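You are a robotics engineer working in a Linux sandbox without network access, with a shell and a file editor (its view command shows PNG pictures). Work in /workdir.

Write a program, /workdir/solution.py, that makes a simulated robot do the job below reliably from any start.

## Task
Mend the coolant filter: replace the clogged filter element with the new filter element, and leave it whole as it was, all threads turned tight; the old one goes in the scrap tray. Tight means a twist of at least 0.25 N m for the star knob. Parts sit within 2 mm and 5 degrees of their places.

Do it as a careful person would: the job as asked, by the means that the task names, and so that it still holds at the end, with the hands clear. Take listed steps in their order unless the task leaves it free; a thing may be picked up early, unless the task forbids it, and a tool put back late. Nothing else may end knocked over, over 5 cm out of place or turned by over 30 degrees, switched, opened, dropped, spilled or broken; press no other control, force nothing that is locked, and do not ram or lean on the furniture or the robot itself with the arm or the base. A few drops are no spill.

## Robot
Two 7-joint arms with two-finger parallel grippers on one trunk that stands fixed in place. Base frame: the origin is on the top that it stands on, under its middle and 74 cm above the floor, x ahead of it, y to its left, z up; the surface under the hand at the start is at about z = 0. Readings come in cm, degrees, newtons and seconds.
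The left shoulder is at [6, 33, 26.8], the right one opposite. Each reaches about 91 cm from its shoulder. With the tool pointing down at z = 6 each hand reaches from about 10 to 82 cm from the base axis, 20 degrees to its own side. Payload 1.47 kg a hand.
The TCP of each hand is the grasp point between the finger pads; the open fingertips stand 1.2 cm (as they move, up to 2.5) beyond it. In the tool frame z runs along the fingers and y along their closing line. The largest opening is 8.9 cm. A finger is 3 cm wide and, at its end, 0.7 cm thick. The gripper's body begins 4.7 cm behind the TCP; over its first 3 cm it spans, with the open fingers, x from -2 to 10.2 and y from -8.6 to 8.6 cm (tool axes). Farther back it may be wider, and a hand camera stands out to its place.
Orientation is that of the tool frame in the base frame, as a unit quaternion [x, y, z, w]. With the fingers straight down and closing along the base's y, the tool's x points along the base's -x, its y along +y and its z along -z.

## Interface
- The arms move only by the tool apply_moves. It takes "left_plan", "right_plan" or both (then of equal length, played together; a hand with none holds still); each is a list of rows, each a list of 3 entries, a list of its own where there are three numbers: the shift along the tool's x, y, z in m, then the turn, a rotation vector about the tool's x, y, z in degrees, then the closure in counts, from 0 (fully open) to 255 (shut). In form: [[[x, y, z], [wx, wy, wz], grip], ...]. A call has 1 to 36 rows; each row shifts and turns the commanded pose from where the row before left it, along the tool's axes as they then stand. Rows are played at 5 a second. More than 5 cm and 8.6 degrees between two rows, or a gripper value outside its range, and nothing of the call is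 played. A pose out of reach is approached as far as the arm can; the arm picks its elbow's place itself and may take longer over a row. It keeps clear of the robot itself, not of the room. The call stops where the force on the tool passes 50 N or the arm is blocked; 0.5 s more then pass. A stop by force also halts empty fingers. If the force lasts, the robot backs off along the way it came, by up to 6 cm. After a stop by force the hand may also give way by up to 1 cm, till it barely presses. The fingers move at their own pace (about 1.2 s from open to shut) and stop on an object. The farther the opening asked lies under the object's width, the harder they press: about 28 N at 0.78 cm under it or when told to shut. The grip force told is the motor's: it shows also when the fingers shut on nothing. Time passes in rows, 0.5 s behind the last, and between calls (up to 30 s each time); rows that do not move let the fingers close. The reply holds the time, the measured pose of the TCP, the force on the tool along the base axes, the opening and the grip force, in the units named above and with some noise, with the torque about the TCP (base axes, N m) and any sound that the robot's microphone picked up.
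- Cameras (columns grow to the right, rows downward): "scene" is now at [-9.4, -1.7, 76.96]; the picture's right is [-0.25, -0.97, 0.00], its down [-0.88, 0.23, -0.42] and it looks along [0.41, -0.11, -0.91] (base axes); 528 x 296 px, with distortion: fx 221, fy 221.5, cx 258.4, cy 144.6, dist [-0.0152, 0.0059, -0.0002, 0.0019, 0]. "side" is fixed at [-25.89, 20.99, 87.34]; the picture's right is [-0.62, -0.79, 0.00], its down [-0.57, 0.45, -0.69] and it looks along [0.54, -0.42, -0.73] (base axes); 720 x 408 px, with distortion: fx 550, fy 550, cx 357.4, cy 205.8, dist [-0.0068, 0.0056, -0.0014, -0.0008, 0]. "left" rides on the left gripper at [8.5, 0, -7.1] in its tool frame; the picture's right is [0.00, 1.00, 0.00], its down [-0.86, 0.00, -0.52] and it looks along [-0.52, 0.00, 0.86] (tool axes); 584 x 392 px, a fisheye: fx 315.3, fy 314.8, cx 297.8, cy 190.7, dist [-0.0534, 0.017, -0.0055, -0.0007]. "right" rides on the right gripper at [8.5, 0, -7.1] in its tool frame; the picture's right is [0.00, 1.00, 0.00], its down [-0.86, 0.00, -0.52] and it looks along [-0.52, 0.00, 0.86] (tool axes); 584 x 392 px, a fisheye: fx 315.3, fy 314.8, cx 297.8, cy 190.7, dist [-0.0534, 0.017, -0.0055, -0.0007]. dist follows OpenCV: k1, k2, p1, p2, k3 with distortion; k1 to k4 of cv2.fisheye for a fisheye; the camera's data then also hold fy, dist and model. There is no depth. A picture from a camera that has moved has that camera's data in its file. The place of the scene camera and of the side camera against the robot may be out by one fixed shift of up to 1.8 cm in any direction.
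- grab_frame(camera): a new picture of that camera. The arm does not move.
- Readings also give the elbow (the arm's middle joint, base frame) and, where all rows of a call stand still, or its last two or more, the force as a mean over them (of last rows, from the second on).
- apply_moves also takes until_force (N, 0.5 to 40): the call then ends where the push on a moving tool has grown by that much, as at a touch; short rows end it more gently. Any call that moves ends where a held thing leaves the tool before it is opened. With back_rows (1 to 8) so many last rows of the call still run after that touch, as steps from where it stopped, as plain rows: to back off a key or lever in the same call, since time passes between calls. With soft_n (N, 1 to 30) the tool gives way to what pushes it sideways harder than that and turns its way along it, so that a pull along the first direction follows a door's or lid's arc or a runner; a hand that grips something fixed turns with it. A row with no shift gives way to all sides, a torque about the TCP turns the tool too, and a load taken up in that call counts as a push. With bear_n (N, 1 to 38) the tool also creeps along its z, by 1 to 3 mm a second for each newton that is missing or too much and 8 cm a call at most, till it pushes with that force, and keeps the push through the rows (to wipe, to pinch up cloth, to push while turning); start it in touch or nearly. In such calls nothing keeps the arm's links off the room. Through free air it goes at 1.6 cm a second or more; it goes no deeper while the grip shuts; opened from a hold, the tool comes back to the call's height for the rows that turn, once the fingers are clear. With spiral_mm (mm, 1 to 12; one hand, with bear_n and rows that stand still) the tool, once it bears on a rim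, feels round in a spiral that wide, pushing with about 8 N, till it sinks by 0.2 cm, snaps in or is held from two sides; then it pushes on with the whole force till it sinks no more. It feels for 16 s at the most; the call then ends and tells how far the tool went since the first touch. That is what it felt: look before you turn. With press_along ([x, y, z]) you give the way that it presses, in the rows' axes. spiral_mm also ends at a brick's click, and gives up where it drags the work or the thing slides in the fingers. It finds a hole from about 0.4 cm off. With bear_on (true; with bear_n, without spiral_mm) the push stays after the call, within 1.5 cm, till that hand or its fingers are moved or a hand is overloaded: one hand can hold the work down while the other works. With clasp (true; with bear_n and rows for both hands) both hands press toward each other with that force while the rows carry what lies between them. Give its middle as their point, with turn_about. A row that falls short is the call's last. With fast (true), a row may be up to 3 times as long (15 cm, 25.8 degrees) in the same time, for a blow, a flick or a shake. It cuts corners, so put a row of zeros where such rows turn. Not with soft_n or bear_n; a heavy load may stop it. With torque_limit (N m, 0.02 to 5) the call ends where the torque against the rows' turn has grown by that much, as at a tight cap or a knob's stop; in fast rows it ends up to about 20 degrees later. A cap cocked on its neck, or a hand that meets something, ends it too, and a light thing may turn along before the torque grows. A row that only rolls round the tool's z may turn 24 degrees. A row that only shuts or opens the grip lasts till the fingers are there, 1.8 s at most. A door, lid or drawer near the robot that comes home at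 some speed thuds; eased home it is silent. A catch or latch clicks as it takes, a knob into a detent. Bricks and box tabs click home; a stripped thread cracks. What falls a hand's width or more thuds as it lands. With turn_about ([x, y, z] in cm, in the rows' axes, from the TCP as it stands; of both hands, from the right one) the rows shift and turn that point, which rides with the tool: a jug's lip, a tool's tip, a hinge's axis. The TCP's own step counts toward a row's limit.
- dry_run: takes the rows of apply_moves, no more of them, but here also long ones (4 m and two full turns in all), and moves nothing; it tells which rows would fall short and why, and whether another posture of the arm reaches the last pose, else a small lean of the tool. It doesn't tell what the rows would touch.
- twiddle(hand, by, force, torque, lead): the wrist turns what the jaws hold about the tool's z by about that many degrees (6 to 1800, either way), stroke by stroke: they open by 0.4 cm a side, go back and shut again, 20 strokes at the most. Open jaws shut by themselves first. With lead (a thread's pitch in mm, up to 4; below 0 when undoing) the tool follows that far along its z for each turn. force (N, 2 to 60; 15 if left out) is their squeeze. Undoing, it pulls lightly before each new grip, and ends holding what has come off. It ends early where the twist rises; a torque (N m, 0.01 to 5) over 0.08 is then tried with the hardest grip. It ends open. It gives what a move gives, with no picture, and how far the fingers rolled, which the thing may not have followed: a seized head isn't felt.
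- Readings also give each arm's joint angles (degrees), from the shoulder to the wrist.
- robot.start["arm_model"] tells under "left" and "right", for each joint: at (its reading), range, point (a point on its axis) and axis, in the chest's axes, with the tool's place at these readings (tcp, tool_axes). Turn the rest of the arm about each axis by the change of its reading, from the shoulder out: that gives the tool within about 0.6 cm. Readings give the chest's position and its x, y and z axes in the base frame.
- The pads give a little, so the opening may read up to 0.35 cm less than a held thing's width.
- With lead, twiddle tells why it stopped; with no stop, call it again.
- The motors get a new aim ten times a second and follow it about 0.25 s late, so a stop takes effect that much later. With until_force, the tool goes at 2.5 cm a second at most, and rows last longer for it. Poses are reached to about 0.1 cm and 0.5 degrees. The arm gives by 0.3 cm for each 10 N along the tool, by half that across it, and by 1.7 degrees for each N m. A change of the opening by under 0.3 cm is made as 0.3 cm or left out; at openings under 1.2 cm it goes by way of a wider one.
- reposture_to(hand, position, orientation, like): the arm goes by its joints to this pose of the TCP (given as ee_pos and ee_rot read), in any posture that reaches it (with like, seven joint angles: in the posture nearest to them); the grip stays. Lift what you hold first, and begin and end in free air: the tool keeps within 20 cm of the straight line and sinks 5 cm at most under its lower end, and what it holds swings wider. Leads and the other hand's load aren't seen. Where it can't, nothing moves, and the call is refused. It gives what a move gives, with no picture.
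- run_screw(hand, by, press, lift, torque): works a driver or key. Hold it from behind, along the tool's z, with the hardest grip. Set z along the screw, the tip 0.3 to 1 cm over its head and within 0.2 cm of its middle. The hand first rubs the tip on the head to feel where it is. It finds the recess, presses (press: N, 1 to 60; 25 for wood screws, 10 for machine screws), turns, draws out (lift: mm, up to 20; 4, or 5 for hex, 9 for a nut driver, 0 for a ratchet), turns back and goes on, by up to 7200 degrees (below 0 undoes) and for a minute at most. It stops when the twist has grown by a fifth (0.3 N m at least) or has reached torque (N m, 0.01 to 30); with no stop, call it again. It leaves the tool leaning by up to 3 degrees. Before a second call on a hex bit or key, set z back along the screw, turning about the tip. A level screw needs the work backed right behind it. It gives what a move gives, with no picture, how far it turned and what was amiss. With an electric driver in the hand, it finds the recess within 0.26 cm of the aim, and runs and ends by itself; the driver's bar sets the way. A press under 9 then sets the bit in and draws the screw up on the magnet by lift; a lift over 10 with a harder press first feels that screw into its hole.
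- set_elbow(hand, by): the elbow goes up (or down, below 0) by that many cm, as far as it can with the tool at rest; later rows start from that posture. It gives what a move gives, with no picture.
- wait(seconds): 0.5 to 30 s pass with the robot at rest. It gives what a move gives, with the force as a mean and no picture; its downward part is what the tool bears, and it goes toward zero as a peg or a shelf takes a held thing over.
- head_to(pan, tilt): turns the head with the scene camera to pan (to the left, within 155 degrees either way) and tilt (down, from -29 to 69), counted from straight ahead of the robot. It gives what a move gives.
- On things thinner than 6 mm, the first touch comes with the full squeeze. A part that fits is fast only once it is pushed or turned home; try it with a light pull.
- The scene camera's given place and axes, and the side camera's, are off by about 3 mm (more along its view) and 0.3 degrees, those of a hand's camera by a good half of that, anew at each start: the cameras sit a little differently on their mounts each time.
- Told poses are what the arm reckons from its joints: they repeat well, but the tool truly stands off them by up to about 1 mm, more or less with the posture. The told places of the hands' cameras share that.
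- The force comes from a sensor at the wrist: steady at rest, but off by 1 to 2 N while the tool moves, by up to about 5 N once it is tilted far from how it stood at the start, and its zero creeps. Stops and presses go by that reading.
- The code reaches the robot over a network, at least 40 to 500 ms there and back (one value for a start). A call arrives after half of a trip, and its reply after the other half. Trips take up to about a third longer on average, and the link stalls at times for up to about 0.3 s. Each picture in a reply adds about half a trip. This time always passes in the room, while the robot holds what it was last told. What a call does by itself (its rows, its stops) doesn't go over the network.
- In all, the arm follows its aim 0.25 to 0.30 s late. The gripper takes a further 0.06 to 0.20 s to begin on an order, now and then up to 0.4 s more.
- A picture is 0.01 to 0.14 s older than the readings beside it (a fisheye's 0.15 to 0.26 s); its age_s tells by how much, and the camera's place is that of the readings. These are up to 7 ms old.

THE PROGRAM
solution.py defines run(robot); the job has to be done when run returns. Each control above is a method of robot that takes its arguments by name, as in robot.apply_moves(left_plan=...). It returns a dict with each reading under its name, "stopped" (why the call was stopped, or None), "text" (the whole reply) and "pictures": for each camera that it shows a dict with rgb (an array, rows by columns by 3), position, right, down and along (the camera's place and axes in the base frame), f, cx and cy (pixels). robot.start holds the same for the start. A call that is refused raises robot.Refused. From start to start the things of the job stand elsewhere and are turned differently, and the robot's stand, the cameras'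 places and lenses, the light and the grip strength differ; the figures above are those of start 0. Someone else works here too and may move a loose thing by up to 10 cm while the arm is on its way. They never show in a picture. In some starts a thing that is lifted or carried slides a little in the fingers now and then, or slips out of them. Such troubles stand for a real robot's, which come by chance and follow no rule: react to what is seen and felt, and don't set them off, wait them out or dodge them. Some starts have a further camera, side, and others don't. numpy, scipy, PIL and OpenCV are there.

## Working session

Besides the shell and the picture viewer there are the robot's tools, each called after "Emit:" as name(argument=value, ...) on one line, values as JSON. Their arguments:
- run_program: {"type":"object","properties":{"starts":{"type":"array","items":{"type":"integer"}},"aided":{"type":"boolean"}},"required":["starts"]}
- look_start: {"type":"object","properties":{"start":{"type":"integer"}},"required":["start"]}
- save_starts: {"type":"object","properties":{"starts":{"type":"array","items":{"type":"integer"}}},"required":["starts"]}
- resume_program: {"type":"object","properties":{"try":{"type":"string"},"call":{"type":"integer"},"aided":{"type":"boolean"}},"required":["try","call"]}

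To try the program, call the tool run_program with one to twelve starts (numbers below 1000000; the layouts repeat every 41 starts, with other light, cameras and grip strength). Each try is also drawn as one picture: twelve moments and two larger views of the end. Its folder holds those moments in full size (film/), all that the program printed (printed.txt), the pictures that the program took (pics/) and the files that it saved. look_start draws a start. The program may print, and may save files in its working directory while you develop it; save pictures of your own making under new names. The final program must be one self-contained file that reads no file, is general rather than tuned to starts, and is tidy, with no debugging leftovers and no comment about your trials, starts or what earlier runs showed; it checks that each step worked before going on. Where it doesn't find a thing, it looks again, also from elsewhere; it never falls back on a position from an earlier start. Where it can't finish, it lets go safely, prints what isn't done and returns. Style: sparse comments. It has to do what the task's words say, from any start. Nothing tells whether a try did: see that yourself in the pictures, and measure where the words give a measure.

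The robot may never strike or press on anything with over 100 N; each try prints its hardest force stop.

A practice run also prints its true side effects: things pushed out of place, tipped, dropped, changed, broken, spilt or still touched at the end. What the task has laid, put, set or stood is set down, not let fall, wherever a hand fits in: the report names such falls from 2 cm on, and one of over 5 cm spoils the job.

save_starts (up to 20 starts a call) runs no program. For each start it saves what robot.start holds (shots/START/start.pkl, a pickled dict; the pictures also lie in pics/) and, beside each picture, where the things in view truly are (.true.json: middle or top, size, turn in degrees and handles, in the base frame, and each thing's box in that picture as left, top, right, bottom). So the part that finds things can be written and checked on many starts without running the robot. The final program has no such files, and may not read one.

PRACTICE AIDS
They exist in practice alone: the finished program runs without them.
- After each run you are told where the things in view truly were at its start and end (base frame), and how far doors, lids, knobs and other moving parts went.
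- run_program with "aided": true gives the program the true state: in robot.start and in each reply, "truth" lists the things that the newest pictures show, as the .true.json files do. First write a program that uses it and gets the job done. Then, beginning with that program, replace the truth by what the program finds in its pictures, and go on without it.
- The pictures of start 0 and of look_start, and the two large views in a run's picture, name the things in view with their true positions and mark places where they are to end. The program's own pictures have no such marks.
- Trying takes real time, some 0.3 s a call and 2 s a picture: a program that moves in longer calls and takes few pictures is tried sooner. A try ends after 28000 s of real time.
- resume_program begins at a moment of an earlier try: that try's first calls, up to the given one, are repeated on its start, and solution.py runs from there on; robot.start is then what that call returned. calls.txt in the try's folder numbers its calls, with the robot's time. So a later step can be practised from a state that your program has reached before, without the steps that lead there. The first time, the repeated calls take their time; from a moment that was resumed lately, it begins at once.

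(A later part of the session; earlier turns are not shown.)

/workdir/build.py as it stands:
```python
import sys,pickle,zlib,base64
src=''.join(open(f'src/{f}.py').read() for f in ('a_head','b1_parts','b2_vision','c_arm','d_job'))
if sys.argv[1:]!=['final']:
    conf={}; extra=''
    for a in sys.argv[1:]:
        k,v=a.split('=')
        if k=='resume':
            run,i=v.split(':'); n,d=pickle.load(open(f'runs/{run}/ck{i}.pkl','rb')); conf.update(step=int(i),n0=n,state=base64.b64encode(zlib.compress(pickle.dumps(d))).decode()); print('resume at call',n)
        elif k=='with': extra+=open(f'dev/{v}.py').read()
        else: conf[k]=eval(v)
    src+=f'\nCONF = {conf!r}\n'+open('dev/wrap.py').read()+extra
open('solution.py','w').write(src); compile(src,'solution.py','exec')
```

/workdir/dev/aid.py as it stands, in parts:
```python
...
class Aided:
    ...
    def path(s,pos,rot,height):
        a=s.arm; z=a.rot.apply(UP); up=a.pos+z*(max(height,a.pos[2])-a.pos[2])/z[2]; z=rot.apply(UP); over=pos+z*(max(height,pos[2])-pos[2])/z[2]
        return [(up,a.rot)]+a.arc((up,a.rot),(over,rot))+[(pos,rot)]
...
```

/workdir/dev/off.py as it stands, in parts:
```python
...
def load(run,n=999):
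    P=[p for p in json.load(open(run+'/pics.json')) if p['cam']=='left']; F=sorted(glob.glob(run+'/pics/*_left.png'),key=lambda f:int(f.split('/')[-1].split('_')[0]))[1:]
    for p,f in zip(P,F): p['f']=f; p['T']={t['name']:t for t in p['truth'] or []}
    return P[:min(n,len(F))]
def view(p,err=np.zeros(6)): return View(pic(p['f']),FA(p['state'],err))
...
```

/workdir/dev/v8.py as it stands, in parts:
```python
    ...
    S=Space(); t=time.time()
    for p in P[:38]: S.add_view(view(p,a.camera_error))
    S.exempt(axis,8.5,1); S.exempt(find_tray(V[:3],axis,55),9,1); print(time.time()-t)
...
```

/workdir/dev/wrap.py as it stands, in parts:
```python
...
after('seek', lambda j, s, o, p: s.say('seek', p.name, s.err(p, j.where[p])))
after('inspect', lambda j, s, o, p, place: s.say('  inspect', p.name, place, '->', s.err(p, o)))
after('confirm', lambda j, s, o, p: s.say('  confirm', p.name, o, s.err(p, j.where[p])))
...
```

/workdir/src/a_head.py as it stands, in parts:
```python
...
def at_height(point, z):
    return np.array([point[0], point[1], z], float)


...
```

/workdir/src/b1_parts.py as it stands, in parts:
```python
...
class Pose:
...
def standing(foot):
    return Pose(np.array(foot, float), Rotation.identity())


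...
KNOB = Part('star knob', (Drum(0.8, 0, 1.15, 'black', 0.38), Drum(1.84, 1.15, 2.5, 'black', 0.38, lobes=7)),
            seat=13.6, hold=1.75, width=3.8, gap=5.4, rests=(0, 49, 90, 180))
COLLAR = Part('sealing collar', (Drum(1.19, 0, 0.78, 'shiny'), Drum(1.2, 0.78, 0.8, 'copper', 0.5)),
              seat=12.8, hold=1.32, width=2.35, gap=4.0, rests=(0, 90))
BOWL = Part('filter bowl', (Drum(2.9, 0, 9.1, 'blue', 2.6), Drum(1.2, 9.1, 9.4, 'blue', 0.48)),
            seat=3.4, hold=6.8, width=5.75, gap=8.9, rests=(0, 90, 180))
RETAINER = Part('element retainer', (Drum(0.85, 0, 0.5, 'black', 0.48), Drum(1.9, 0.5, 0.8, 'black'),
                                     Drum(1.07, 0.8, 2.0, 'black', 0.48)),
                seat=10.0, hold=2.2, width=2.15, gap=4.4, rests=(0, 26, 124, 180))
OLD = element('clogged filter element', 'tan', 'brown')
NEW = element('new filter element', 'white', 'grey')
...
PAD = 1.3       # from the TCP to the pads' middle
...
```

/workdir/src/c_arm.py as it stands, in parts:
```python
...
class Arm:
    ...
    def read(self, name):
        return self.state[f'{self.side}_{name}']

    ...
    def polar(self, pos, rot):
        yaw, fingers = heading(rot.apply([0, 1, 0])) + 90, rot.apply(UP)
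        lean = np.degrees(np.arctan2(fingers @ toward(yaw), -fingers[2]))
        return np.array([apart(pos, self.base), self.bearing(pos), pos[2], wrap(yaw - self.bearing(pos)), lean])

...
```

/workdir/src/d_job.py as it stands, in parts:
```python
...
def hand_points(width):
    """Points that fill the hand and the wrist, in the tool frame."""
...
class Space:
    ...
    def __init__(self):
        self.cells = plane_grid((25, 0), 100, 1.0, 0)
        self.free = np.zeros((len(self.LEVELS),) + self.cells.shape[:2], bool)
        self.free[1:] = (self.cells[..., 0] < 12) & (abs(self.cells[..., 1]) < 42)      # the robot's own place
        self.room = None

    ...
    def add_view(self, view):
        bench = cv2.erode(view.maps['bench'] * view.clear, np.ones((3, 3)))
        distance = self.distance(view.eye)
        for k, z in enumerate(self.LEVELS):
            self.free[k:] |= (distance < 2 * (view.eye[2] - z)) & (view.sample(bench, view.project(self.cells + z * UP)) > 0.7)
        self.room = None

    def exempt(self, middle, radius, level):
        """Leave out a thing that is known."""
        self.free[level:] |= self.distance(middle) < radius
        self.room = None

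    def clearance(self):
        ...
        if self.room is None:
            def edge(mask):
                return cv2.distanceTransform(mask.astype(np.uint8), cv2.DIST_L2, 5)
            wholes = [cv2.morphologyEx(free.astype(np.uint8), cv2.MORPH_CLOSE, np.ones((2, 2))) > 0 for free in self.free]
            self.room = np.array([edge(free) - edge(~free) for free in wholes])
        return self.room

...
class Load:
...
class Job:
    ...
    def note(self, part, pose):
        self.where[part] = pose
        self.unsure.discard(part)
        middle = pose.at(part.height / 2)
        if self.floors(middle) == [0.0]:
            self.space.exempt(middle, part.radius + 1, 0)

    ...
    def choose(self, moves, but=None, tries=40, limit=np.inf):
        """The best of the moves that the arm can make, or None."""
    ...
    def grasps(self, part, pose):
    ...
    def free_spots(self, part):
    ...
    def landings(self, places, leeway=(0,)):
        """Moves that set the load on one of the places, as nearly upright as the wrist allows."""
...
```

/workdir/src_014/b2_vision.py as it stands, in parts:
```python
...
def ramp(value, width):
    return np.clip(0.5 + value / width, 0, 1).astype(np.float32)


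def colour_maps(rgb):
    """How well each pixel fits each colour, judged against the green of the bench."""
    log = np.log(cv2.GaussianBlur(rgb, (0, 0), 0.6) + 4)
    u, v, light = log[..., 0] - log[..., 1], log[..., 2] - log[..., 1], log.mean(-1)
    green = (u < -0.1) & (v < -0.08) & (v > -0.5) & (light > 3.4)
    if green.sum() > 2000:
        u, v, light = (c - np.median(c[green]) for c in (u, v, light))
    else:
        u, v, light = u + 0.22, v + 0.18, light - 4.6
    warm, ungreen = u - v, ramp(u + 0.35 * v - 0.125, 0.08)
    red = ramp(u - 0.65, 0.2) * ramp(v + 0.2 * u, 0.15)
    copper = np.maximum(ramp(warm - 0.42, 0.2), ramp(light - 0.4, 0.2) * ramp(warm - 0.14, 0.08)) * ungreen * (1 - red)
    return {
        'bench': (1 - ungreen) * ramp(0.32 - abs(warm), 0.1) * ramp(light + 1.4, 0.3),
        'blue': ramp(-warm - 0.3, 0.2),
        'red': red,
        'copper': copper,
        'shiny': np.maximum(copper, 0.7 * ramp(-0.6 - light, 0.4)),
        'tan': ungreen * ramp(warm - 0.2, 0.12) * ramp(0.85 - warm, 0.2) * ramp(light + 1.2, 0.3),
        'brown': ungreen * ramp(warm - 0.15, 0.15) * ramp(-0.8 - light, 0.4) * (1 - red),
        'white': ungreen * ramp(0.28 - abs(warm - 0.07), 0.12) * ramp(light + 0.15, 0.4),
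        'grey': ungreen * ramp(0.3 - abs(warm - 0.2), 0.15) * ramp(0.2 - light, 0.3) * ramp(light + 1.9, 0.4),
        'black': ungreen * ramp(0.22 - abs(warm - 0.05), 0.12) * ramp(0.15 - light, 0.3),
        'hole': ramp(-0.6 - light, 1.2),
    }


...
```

View /workdir/v/a.png

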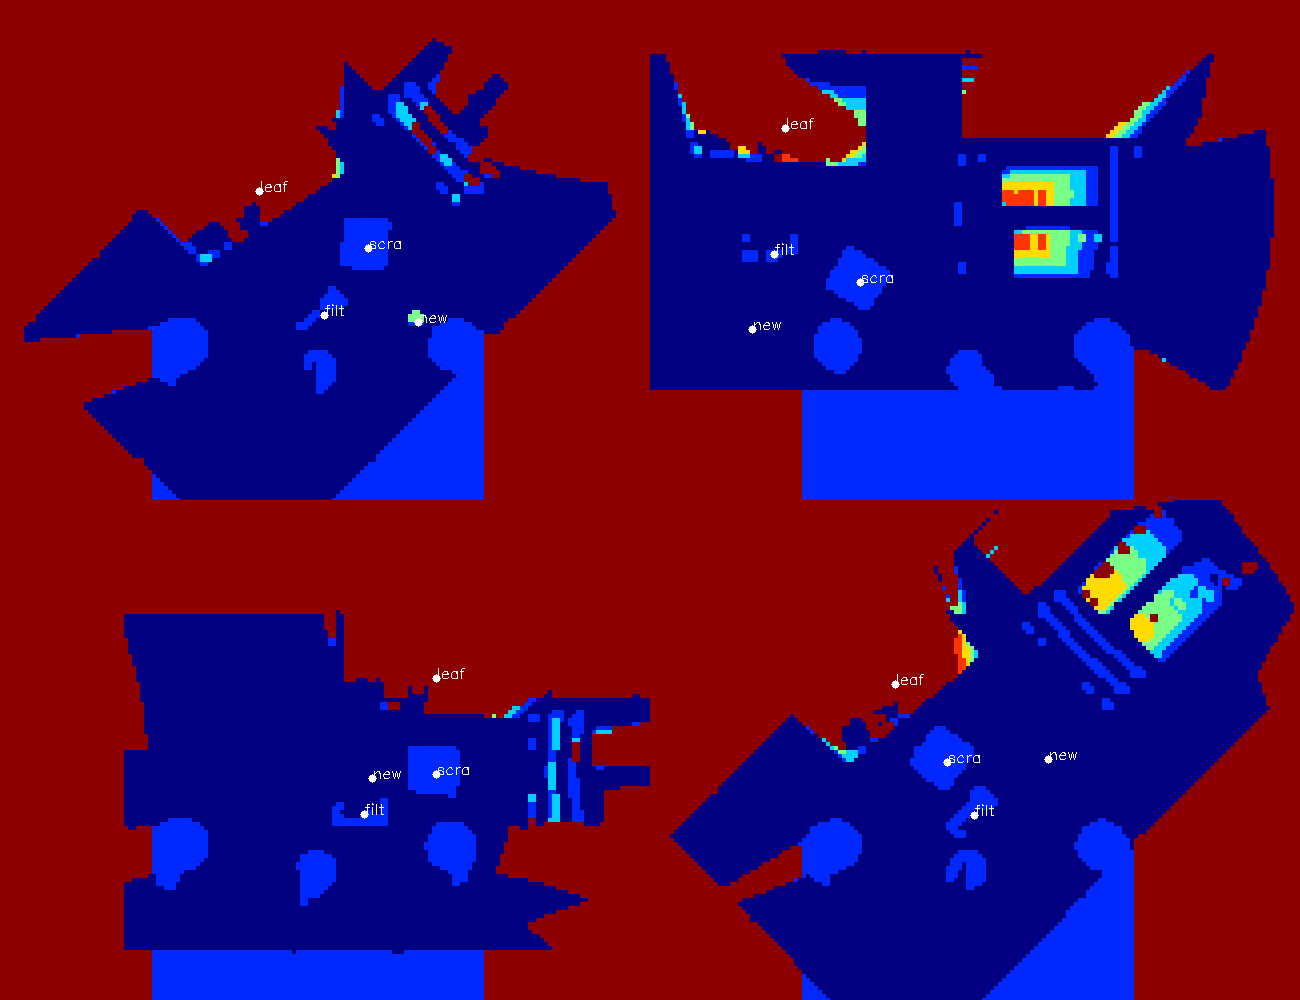

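```bash
cd /workdir; python3 - <<'E'
def sub(f,a,b):
    s=open(f).read(); assert s.count(a)==1,(f,a,s.count(a)); open(f,'w').write(s.replace(a,b))
sub('src/b2_vision.py',"        'blue': ramp(","        'bare': ramp(0.055 - u - 0.35 * v, 0.04) * ramp(0.2 - abs(warm), 0.1) * ramp(0.7 - abs(light + 0.3), 0.2),\n        'blue': ramp(")
sub('src/d_job.py',"cv2.erode(view.maps['bench'] * view.clear","cv2.erode(view.maps['bare'] * view.clear")
E
python3 dev/v8.py 014_start0 014_start2 014_start5 014_start14 >/dev/null; cp v/a.png v/b.png; sed -i 's/for p in P\[:38\]/for p in P[:6]/' dev/v8.py; python3 dev/v8.py 014_start0 014_start2 014_start5 014_start14 >/dev/null; python3 -c "
import cv2,numpy as np
a,b=cv2.imread('v/a.png'),cv2.imread('v/b.png'); cv2.imwrite('v/a.png',cv2.resize(np.hstack([a,b]),None,fx=.7,fy=.7))"
```

```text
(no output)
```

View /workdir/v/a.png

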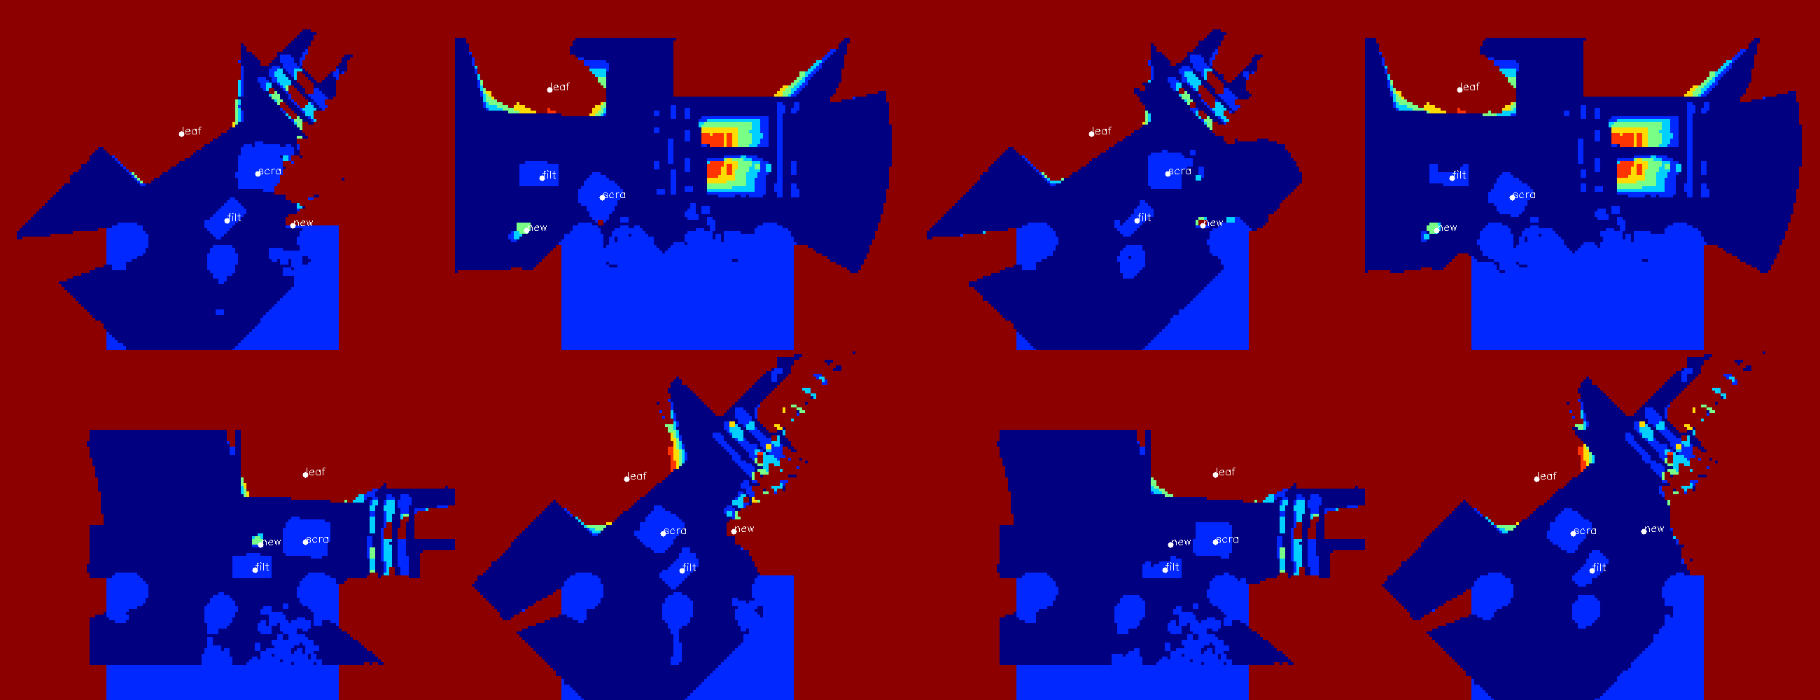

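```bash
cd /workdir; python3 - <<'E'
def sub(f,a,b):
    s=open(f).read(); assert s.count(a)==1,(f,a,s.count(a)); open(f,'w').write(s.replace(a,b))
sub('src/d_job.py',"cv2.erode(view.maps['bare'] * view.clear","cv2.erode(view.maps['bench' if view.eye[2] > 35 else 'bare'] * view.clear")
sub('src/d_job.py','''            def edge(mask):
                return cv2.distanceTransform(mask.astype(np.uint8), cv2.DIST_L2, 5)
            wholes = [cv2.morphologyEx(free.astype(np.uint8), cv2.MORPH_CLOSE, np.ones((2, 2))) > 0 for free in self.free]
            self.room = np.array([edge(free) - edge(~free) for free in wholes])
''','''            disc = cv2.getStructuringElement(cv2.MORPH_ELLIPSE, (9, 9))
            masks = [self.free[0].astype(np.uint8)]
            masks += [cv2.morphologyEx(free.astype(np.uint8), cv2.MORPH_OPEN, disc) for free in self.free[1:]]
            self.room = np.array([cv2.distanceTransform(m, cv2.DIST_L2, 5) - cv2.distanceTransform(1 - m, cv2.DIST_L2, 5)
                                  for m in masks])
''')
E
python3 dev/v8.py 014_start0 014_start2 014_start5 014_start14 >/dev/null; cp v/a.png v/b.png; sed -i 's/for p in P\[:6\]: S/for p in P[:38]: S/' dev/v8.py; python3 dev/v8.py 014_start0 014_start2 014_start5 014_start14 >/dev/null; python3 -c "
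import cv2,numpy as np
a,b=cv2.imread('v/a.png'),cv2.imread('v/b.png'); cv2.imwrite('v/a.png',cv2.resize(np.hstack([b,a]),None,fx=.7,fy=.7))"
```

```text
(no output)
```

View /workdir/v/a.png

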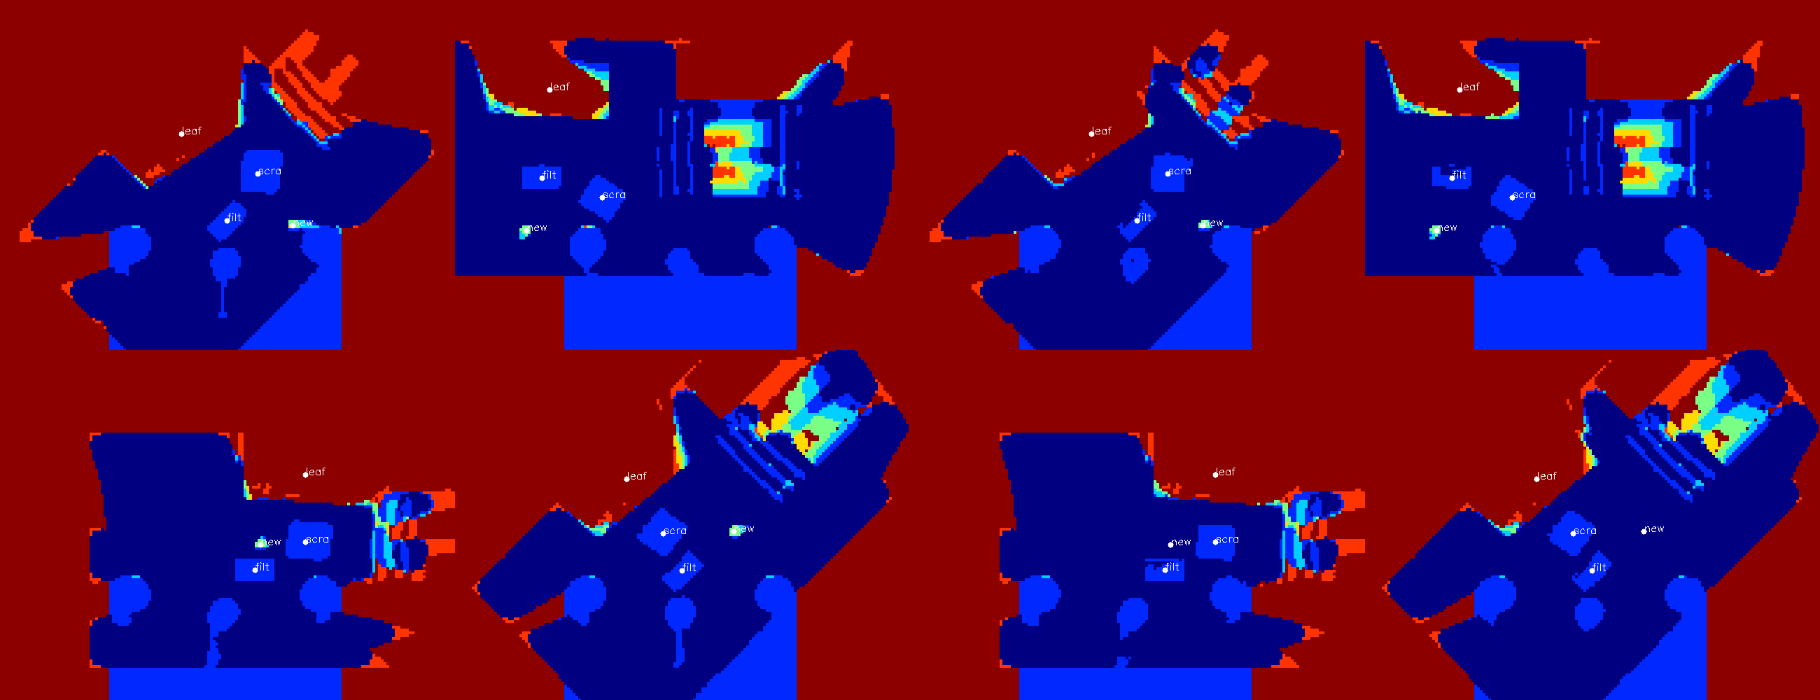

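```bash
cd /workdir; sed -i 's/self.cells\[..., 0\] < 12) & (abs(self.cells\[..., 1\]) < 42)/self.cells[..., 0] < 14) \& (abs(self.cells[..., 1]) < 42)/' src/d_job.py; grep -n "< 14) &" src/d_job.py; sed -i "s/lambda j, s, o, p, place: s.say('  inspect'/lambda j, s, o, p, place, *a: s.say('  inspect'/" dev/wrap.py; python3 - <<'E'
import sys; sys.path.insert(0,'dev')
from off import *
import pickle
class R:
    Refused=KeyError
    def __init__(s): s.start=pickle.load(open('shots/0/start.pkl','rb'))
    def dry_run(s,**k): s.rows=k['left_plan']; return {'text':''}
    def set_elbow(s,**k): print('elbow'); return s.start
j=Job(R()); j.arm=j.arms[0]; P=load('runs/014_start0',8); j.axis=np.array([14.2,-.7,0]); j.tray=np.array([31,-12,.4])
for p in P[:6]: j.space.add_view(view(p))
j.space.exempt(j.axis,8.5,1); j.space.exempt(j.tray,9,1)
j.where={p: standing(at_height(j.axis, p.seat)) for p in (OLD, RETAINER, BOWL, COLLAR, KNOB)}; j.note(NEW,standing([12.4,-24.2,0]))
j.arm.state={**j.arm.state,**P[5]['state']}
print(len(hand_points(5.4)))
for part in (KNOB,NEW):
    t=time.time(); M=list(j.grasps(part,j.where[part])); m=j.choose(M,part); print(part.name,m.cost,j.arm.polar(m.pos,m.rot),len(m.way),len(j.robot.rows),time.time()-t)
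print([(round(m.cost,1),j.arm.polar(m.pos,m.rot)[3:].round().tolist()) for m in sorted(M,key=lambda m:m.cost)[:25]])
for part in (KNOB,COLLAR,BOWL,RETAINER):
    tk=Pose(np.array([0,0,part.hold+PAD]),Rotation.from_euler('y',180,degrees=True)); j.load=Load(part,part.width,tk,tk,tk); t=time.time()
    S=list(j.free_spots(part)); m=j.choose(list(j.landings(S))); print(part.name,round(m.cost,1),m.pos,j.arm.polar(m.pos,m.rot),round(time.time()-t,1)); j.load=None; j.note(part,standing(at_height(m.pos,0)))
E
python3 build.py cap=2400
```

```text
22:        self.free[1:] = (self.cells[..., 0] < 14) & (abs(self.cells[..., 1]) < 42)      # the robot's own place
432
star knob 1.8342533180233214 [  34.69  -76.34   16.65 -128.57   -0.  ] 3 2 0.037172555923461914
new filter element 0.7109646182443158 [ 57.57 -83.63   6.5    0.     0.  ] 6 6 0.36431431770324707
[(np.float64(0.7), [0.0, 0.0]), (np.float64(1.4), [15.0, 0.0]), (np.float64(1.7), [-15.0, -0.0]), (np.float64(2.2), [30.0, 0.0]), (np.float64(2.3), [45.0, 0.0]), (np.float64(2.6), [60.0, 0.0]), (np.float64(2.7), [75.0, -0.0]), (np.float64(3.0), [-105.0, -0.0]), (np.float64(3.2), [-120.0, 0.0]), (np.float64(3.2), [-135.0, 0.0]), (np.float64(3.2), [-30.0, 0.0]), (np.float64(3.8), [-90.0, 0.0]), (np.float64(3.8), [90.0, -0.0]), (np.float64(4.0), [-75.0, 0.0]), (np.float64(4.1), [105.0, -0.0]), (np.float64(4.3), [135.0, 0.0]), (np.float64(4.3), [120.0, -0.0]), (np.float64(4.9), [-60.0, -0.0]), (np.float64(5.0), [-45.0, 0.0]), (np.float64(5.1), [0.0, 15.0]), (np.float64(5.3), [15.0, 15.0]), (np.float64(6.1), [-15.0, 15.0]), (np.float64(6.3), [30.0, 15.0]), (np.float64(6.4), [0.0, 30.0]), (np.float64(6.6), [0.0, -15.0])]
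star knob 4.0 [ 14.   -14.     3.05] [ 47.68 -80.35   3.05   0.     0.  ] 0.4
sealing collar 4.6 [27.    3.    2.62] [ 36.62 -55.03   2.62   0.     0.  ] 0.4
filter bowl 12.7 [35.   2.   8.1] [ 42.45 -46.93   8.1  -75.     0.  ] 0.3
element retainer 9.0 [ 19.  -20.    3.5] [ 54.58 -76.23   3.5  -30.     0.  ] 0.4
```

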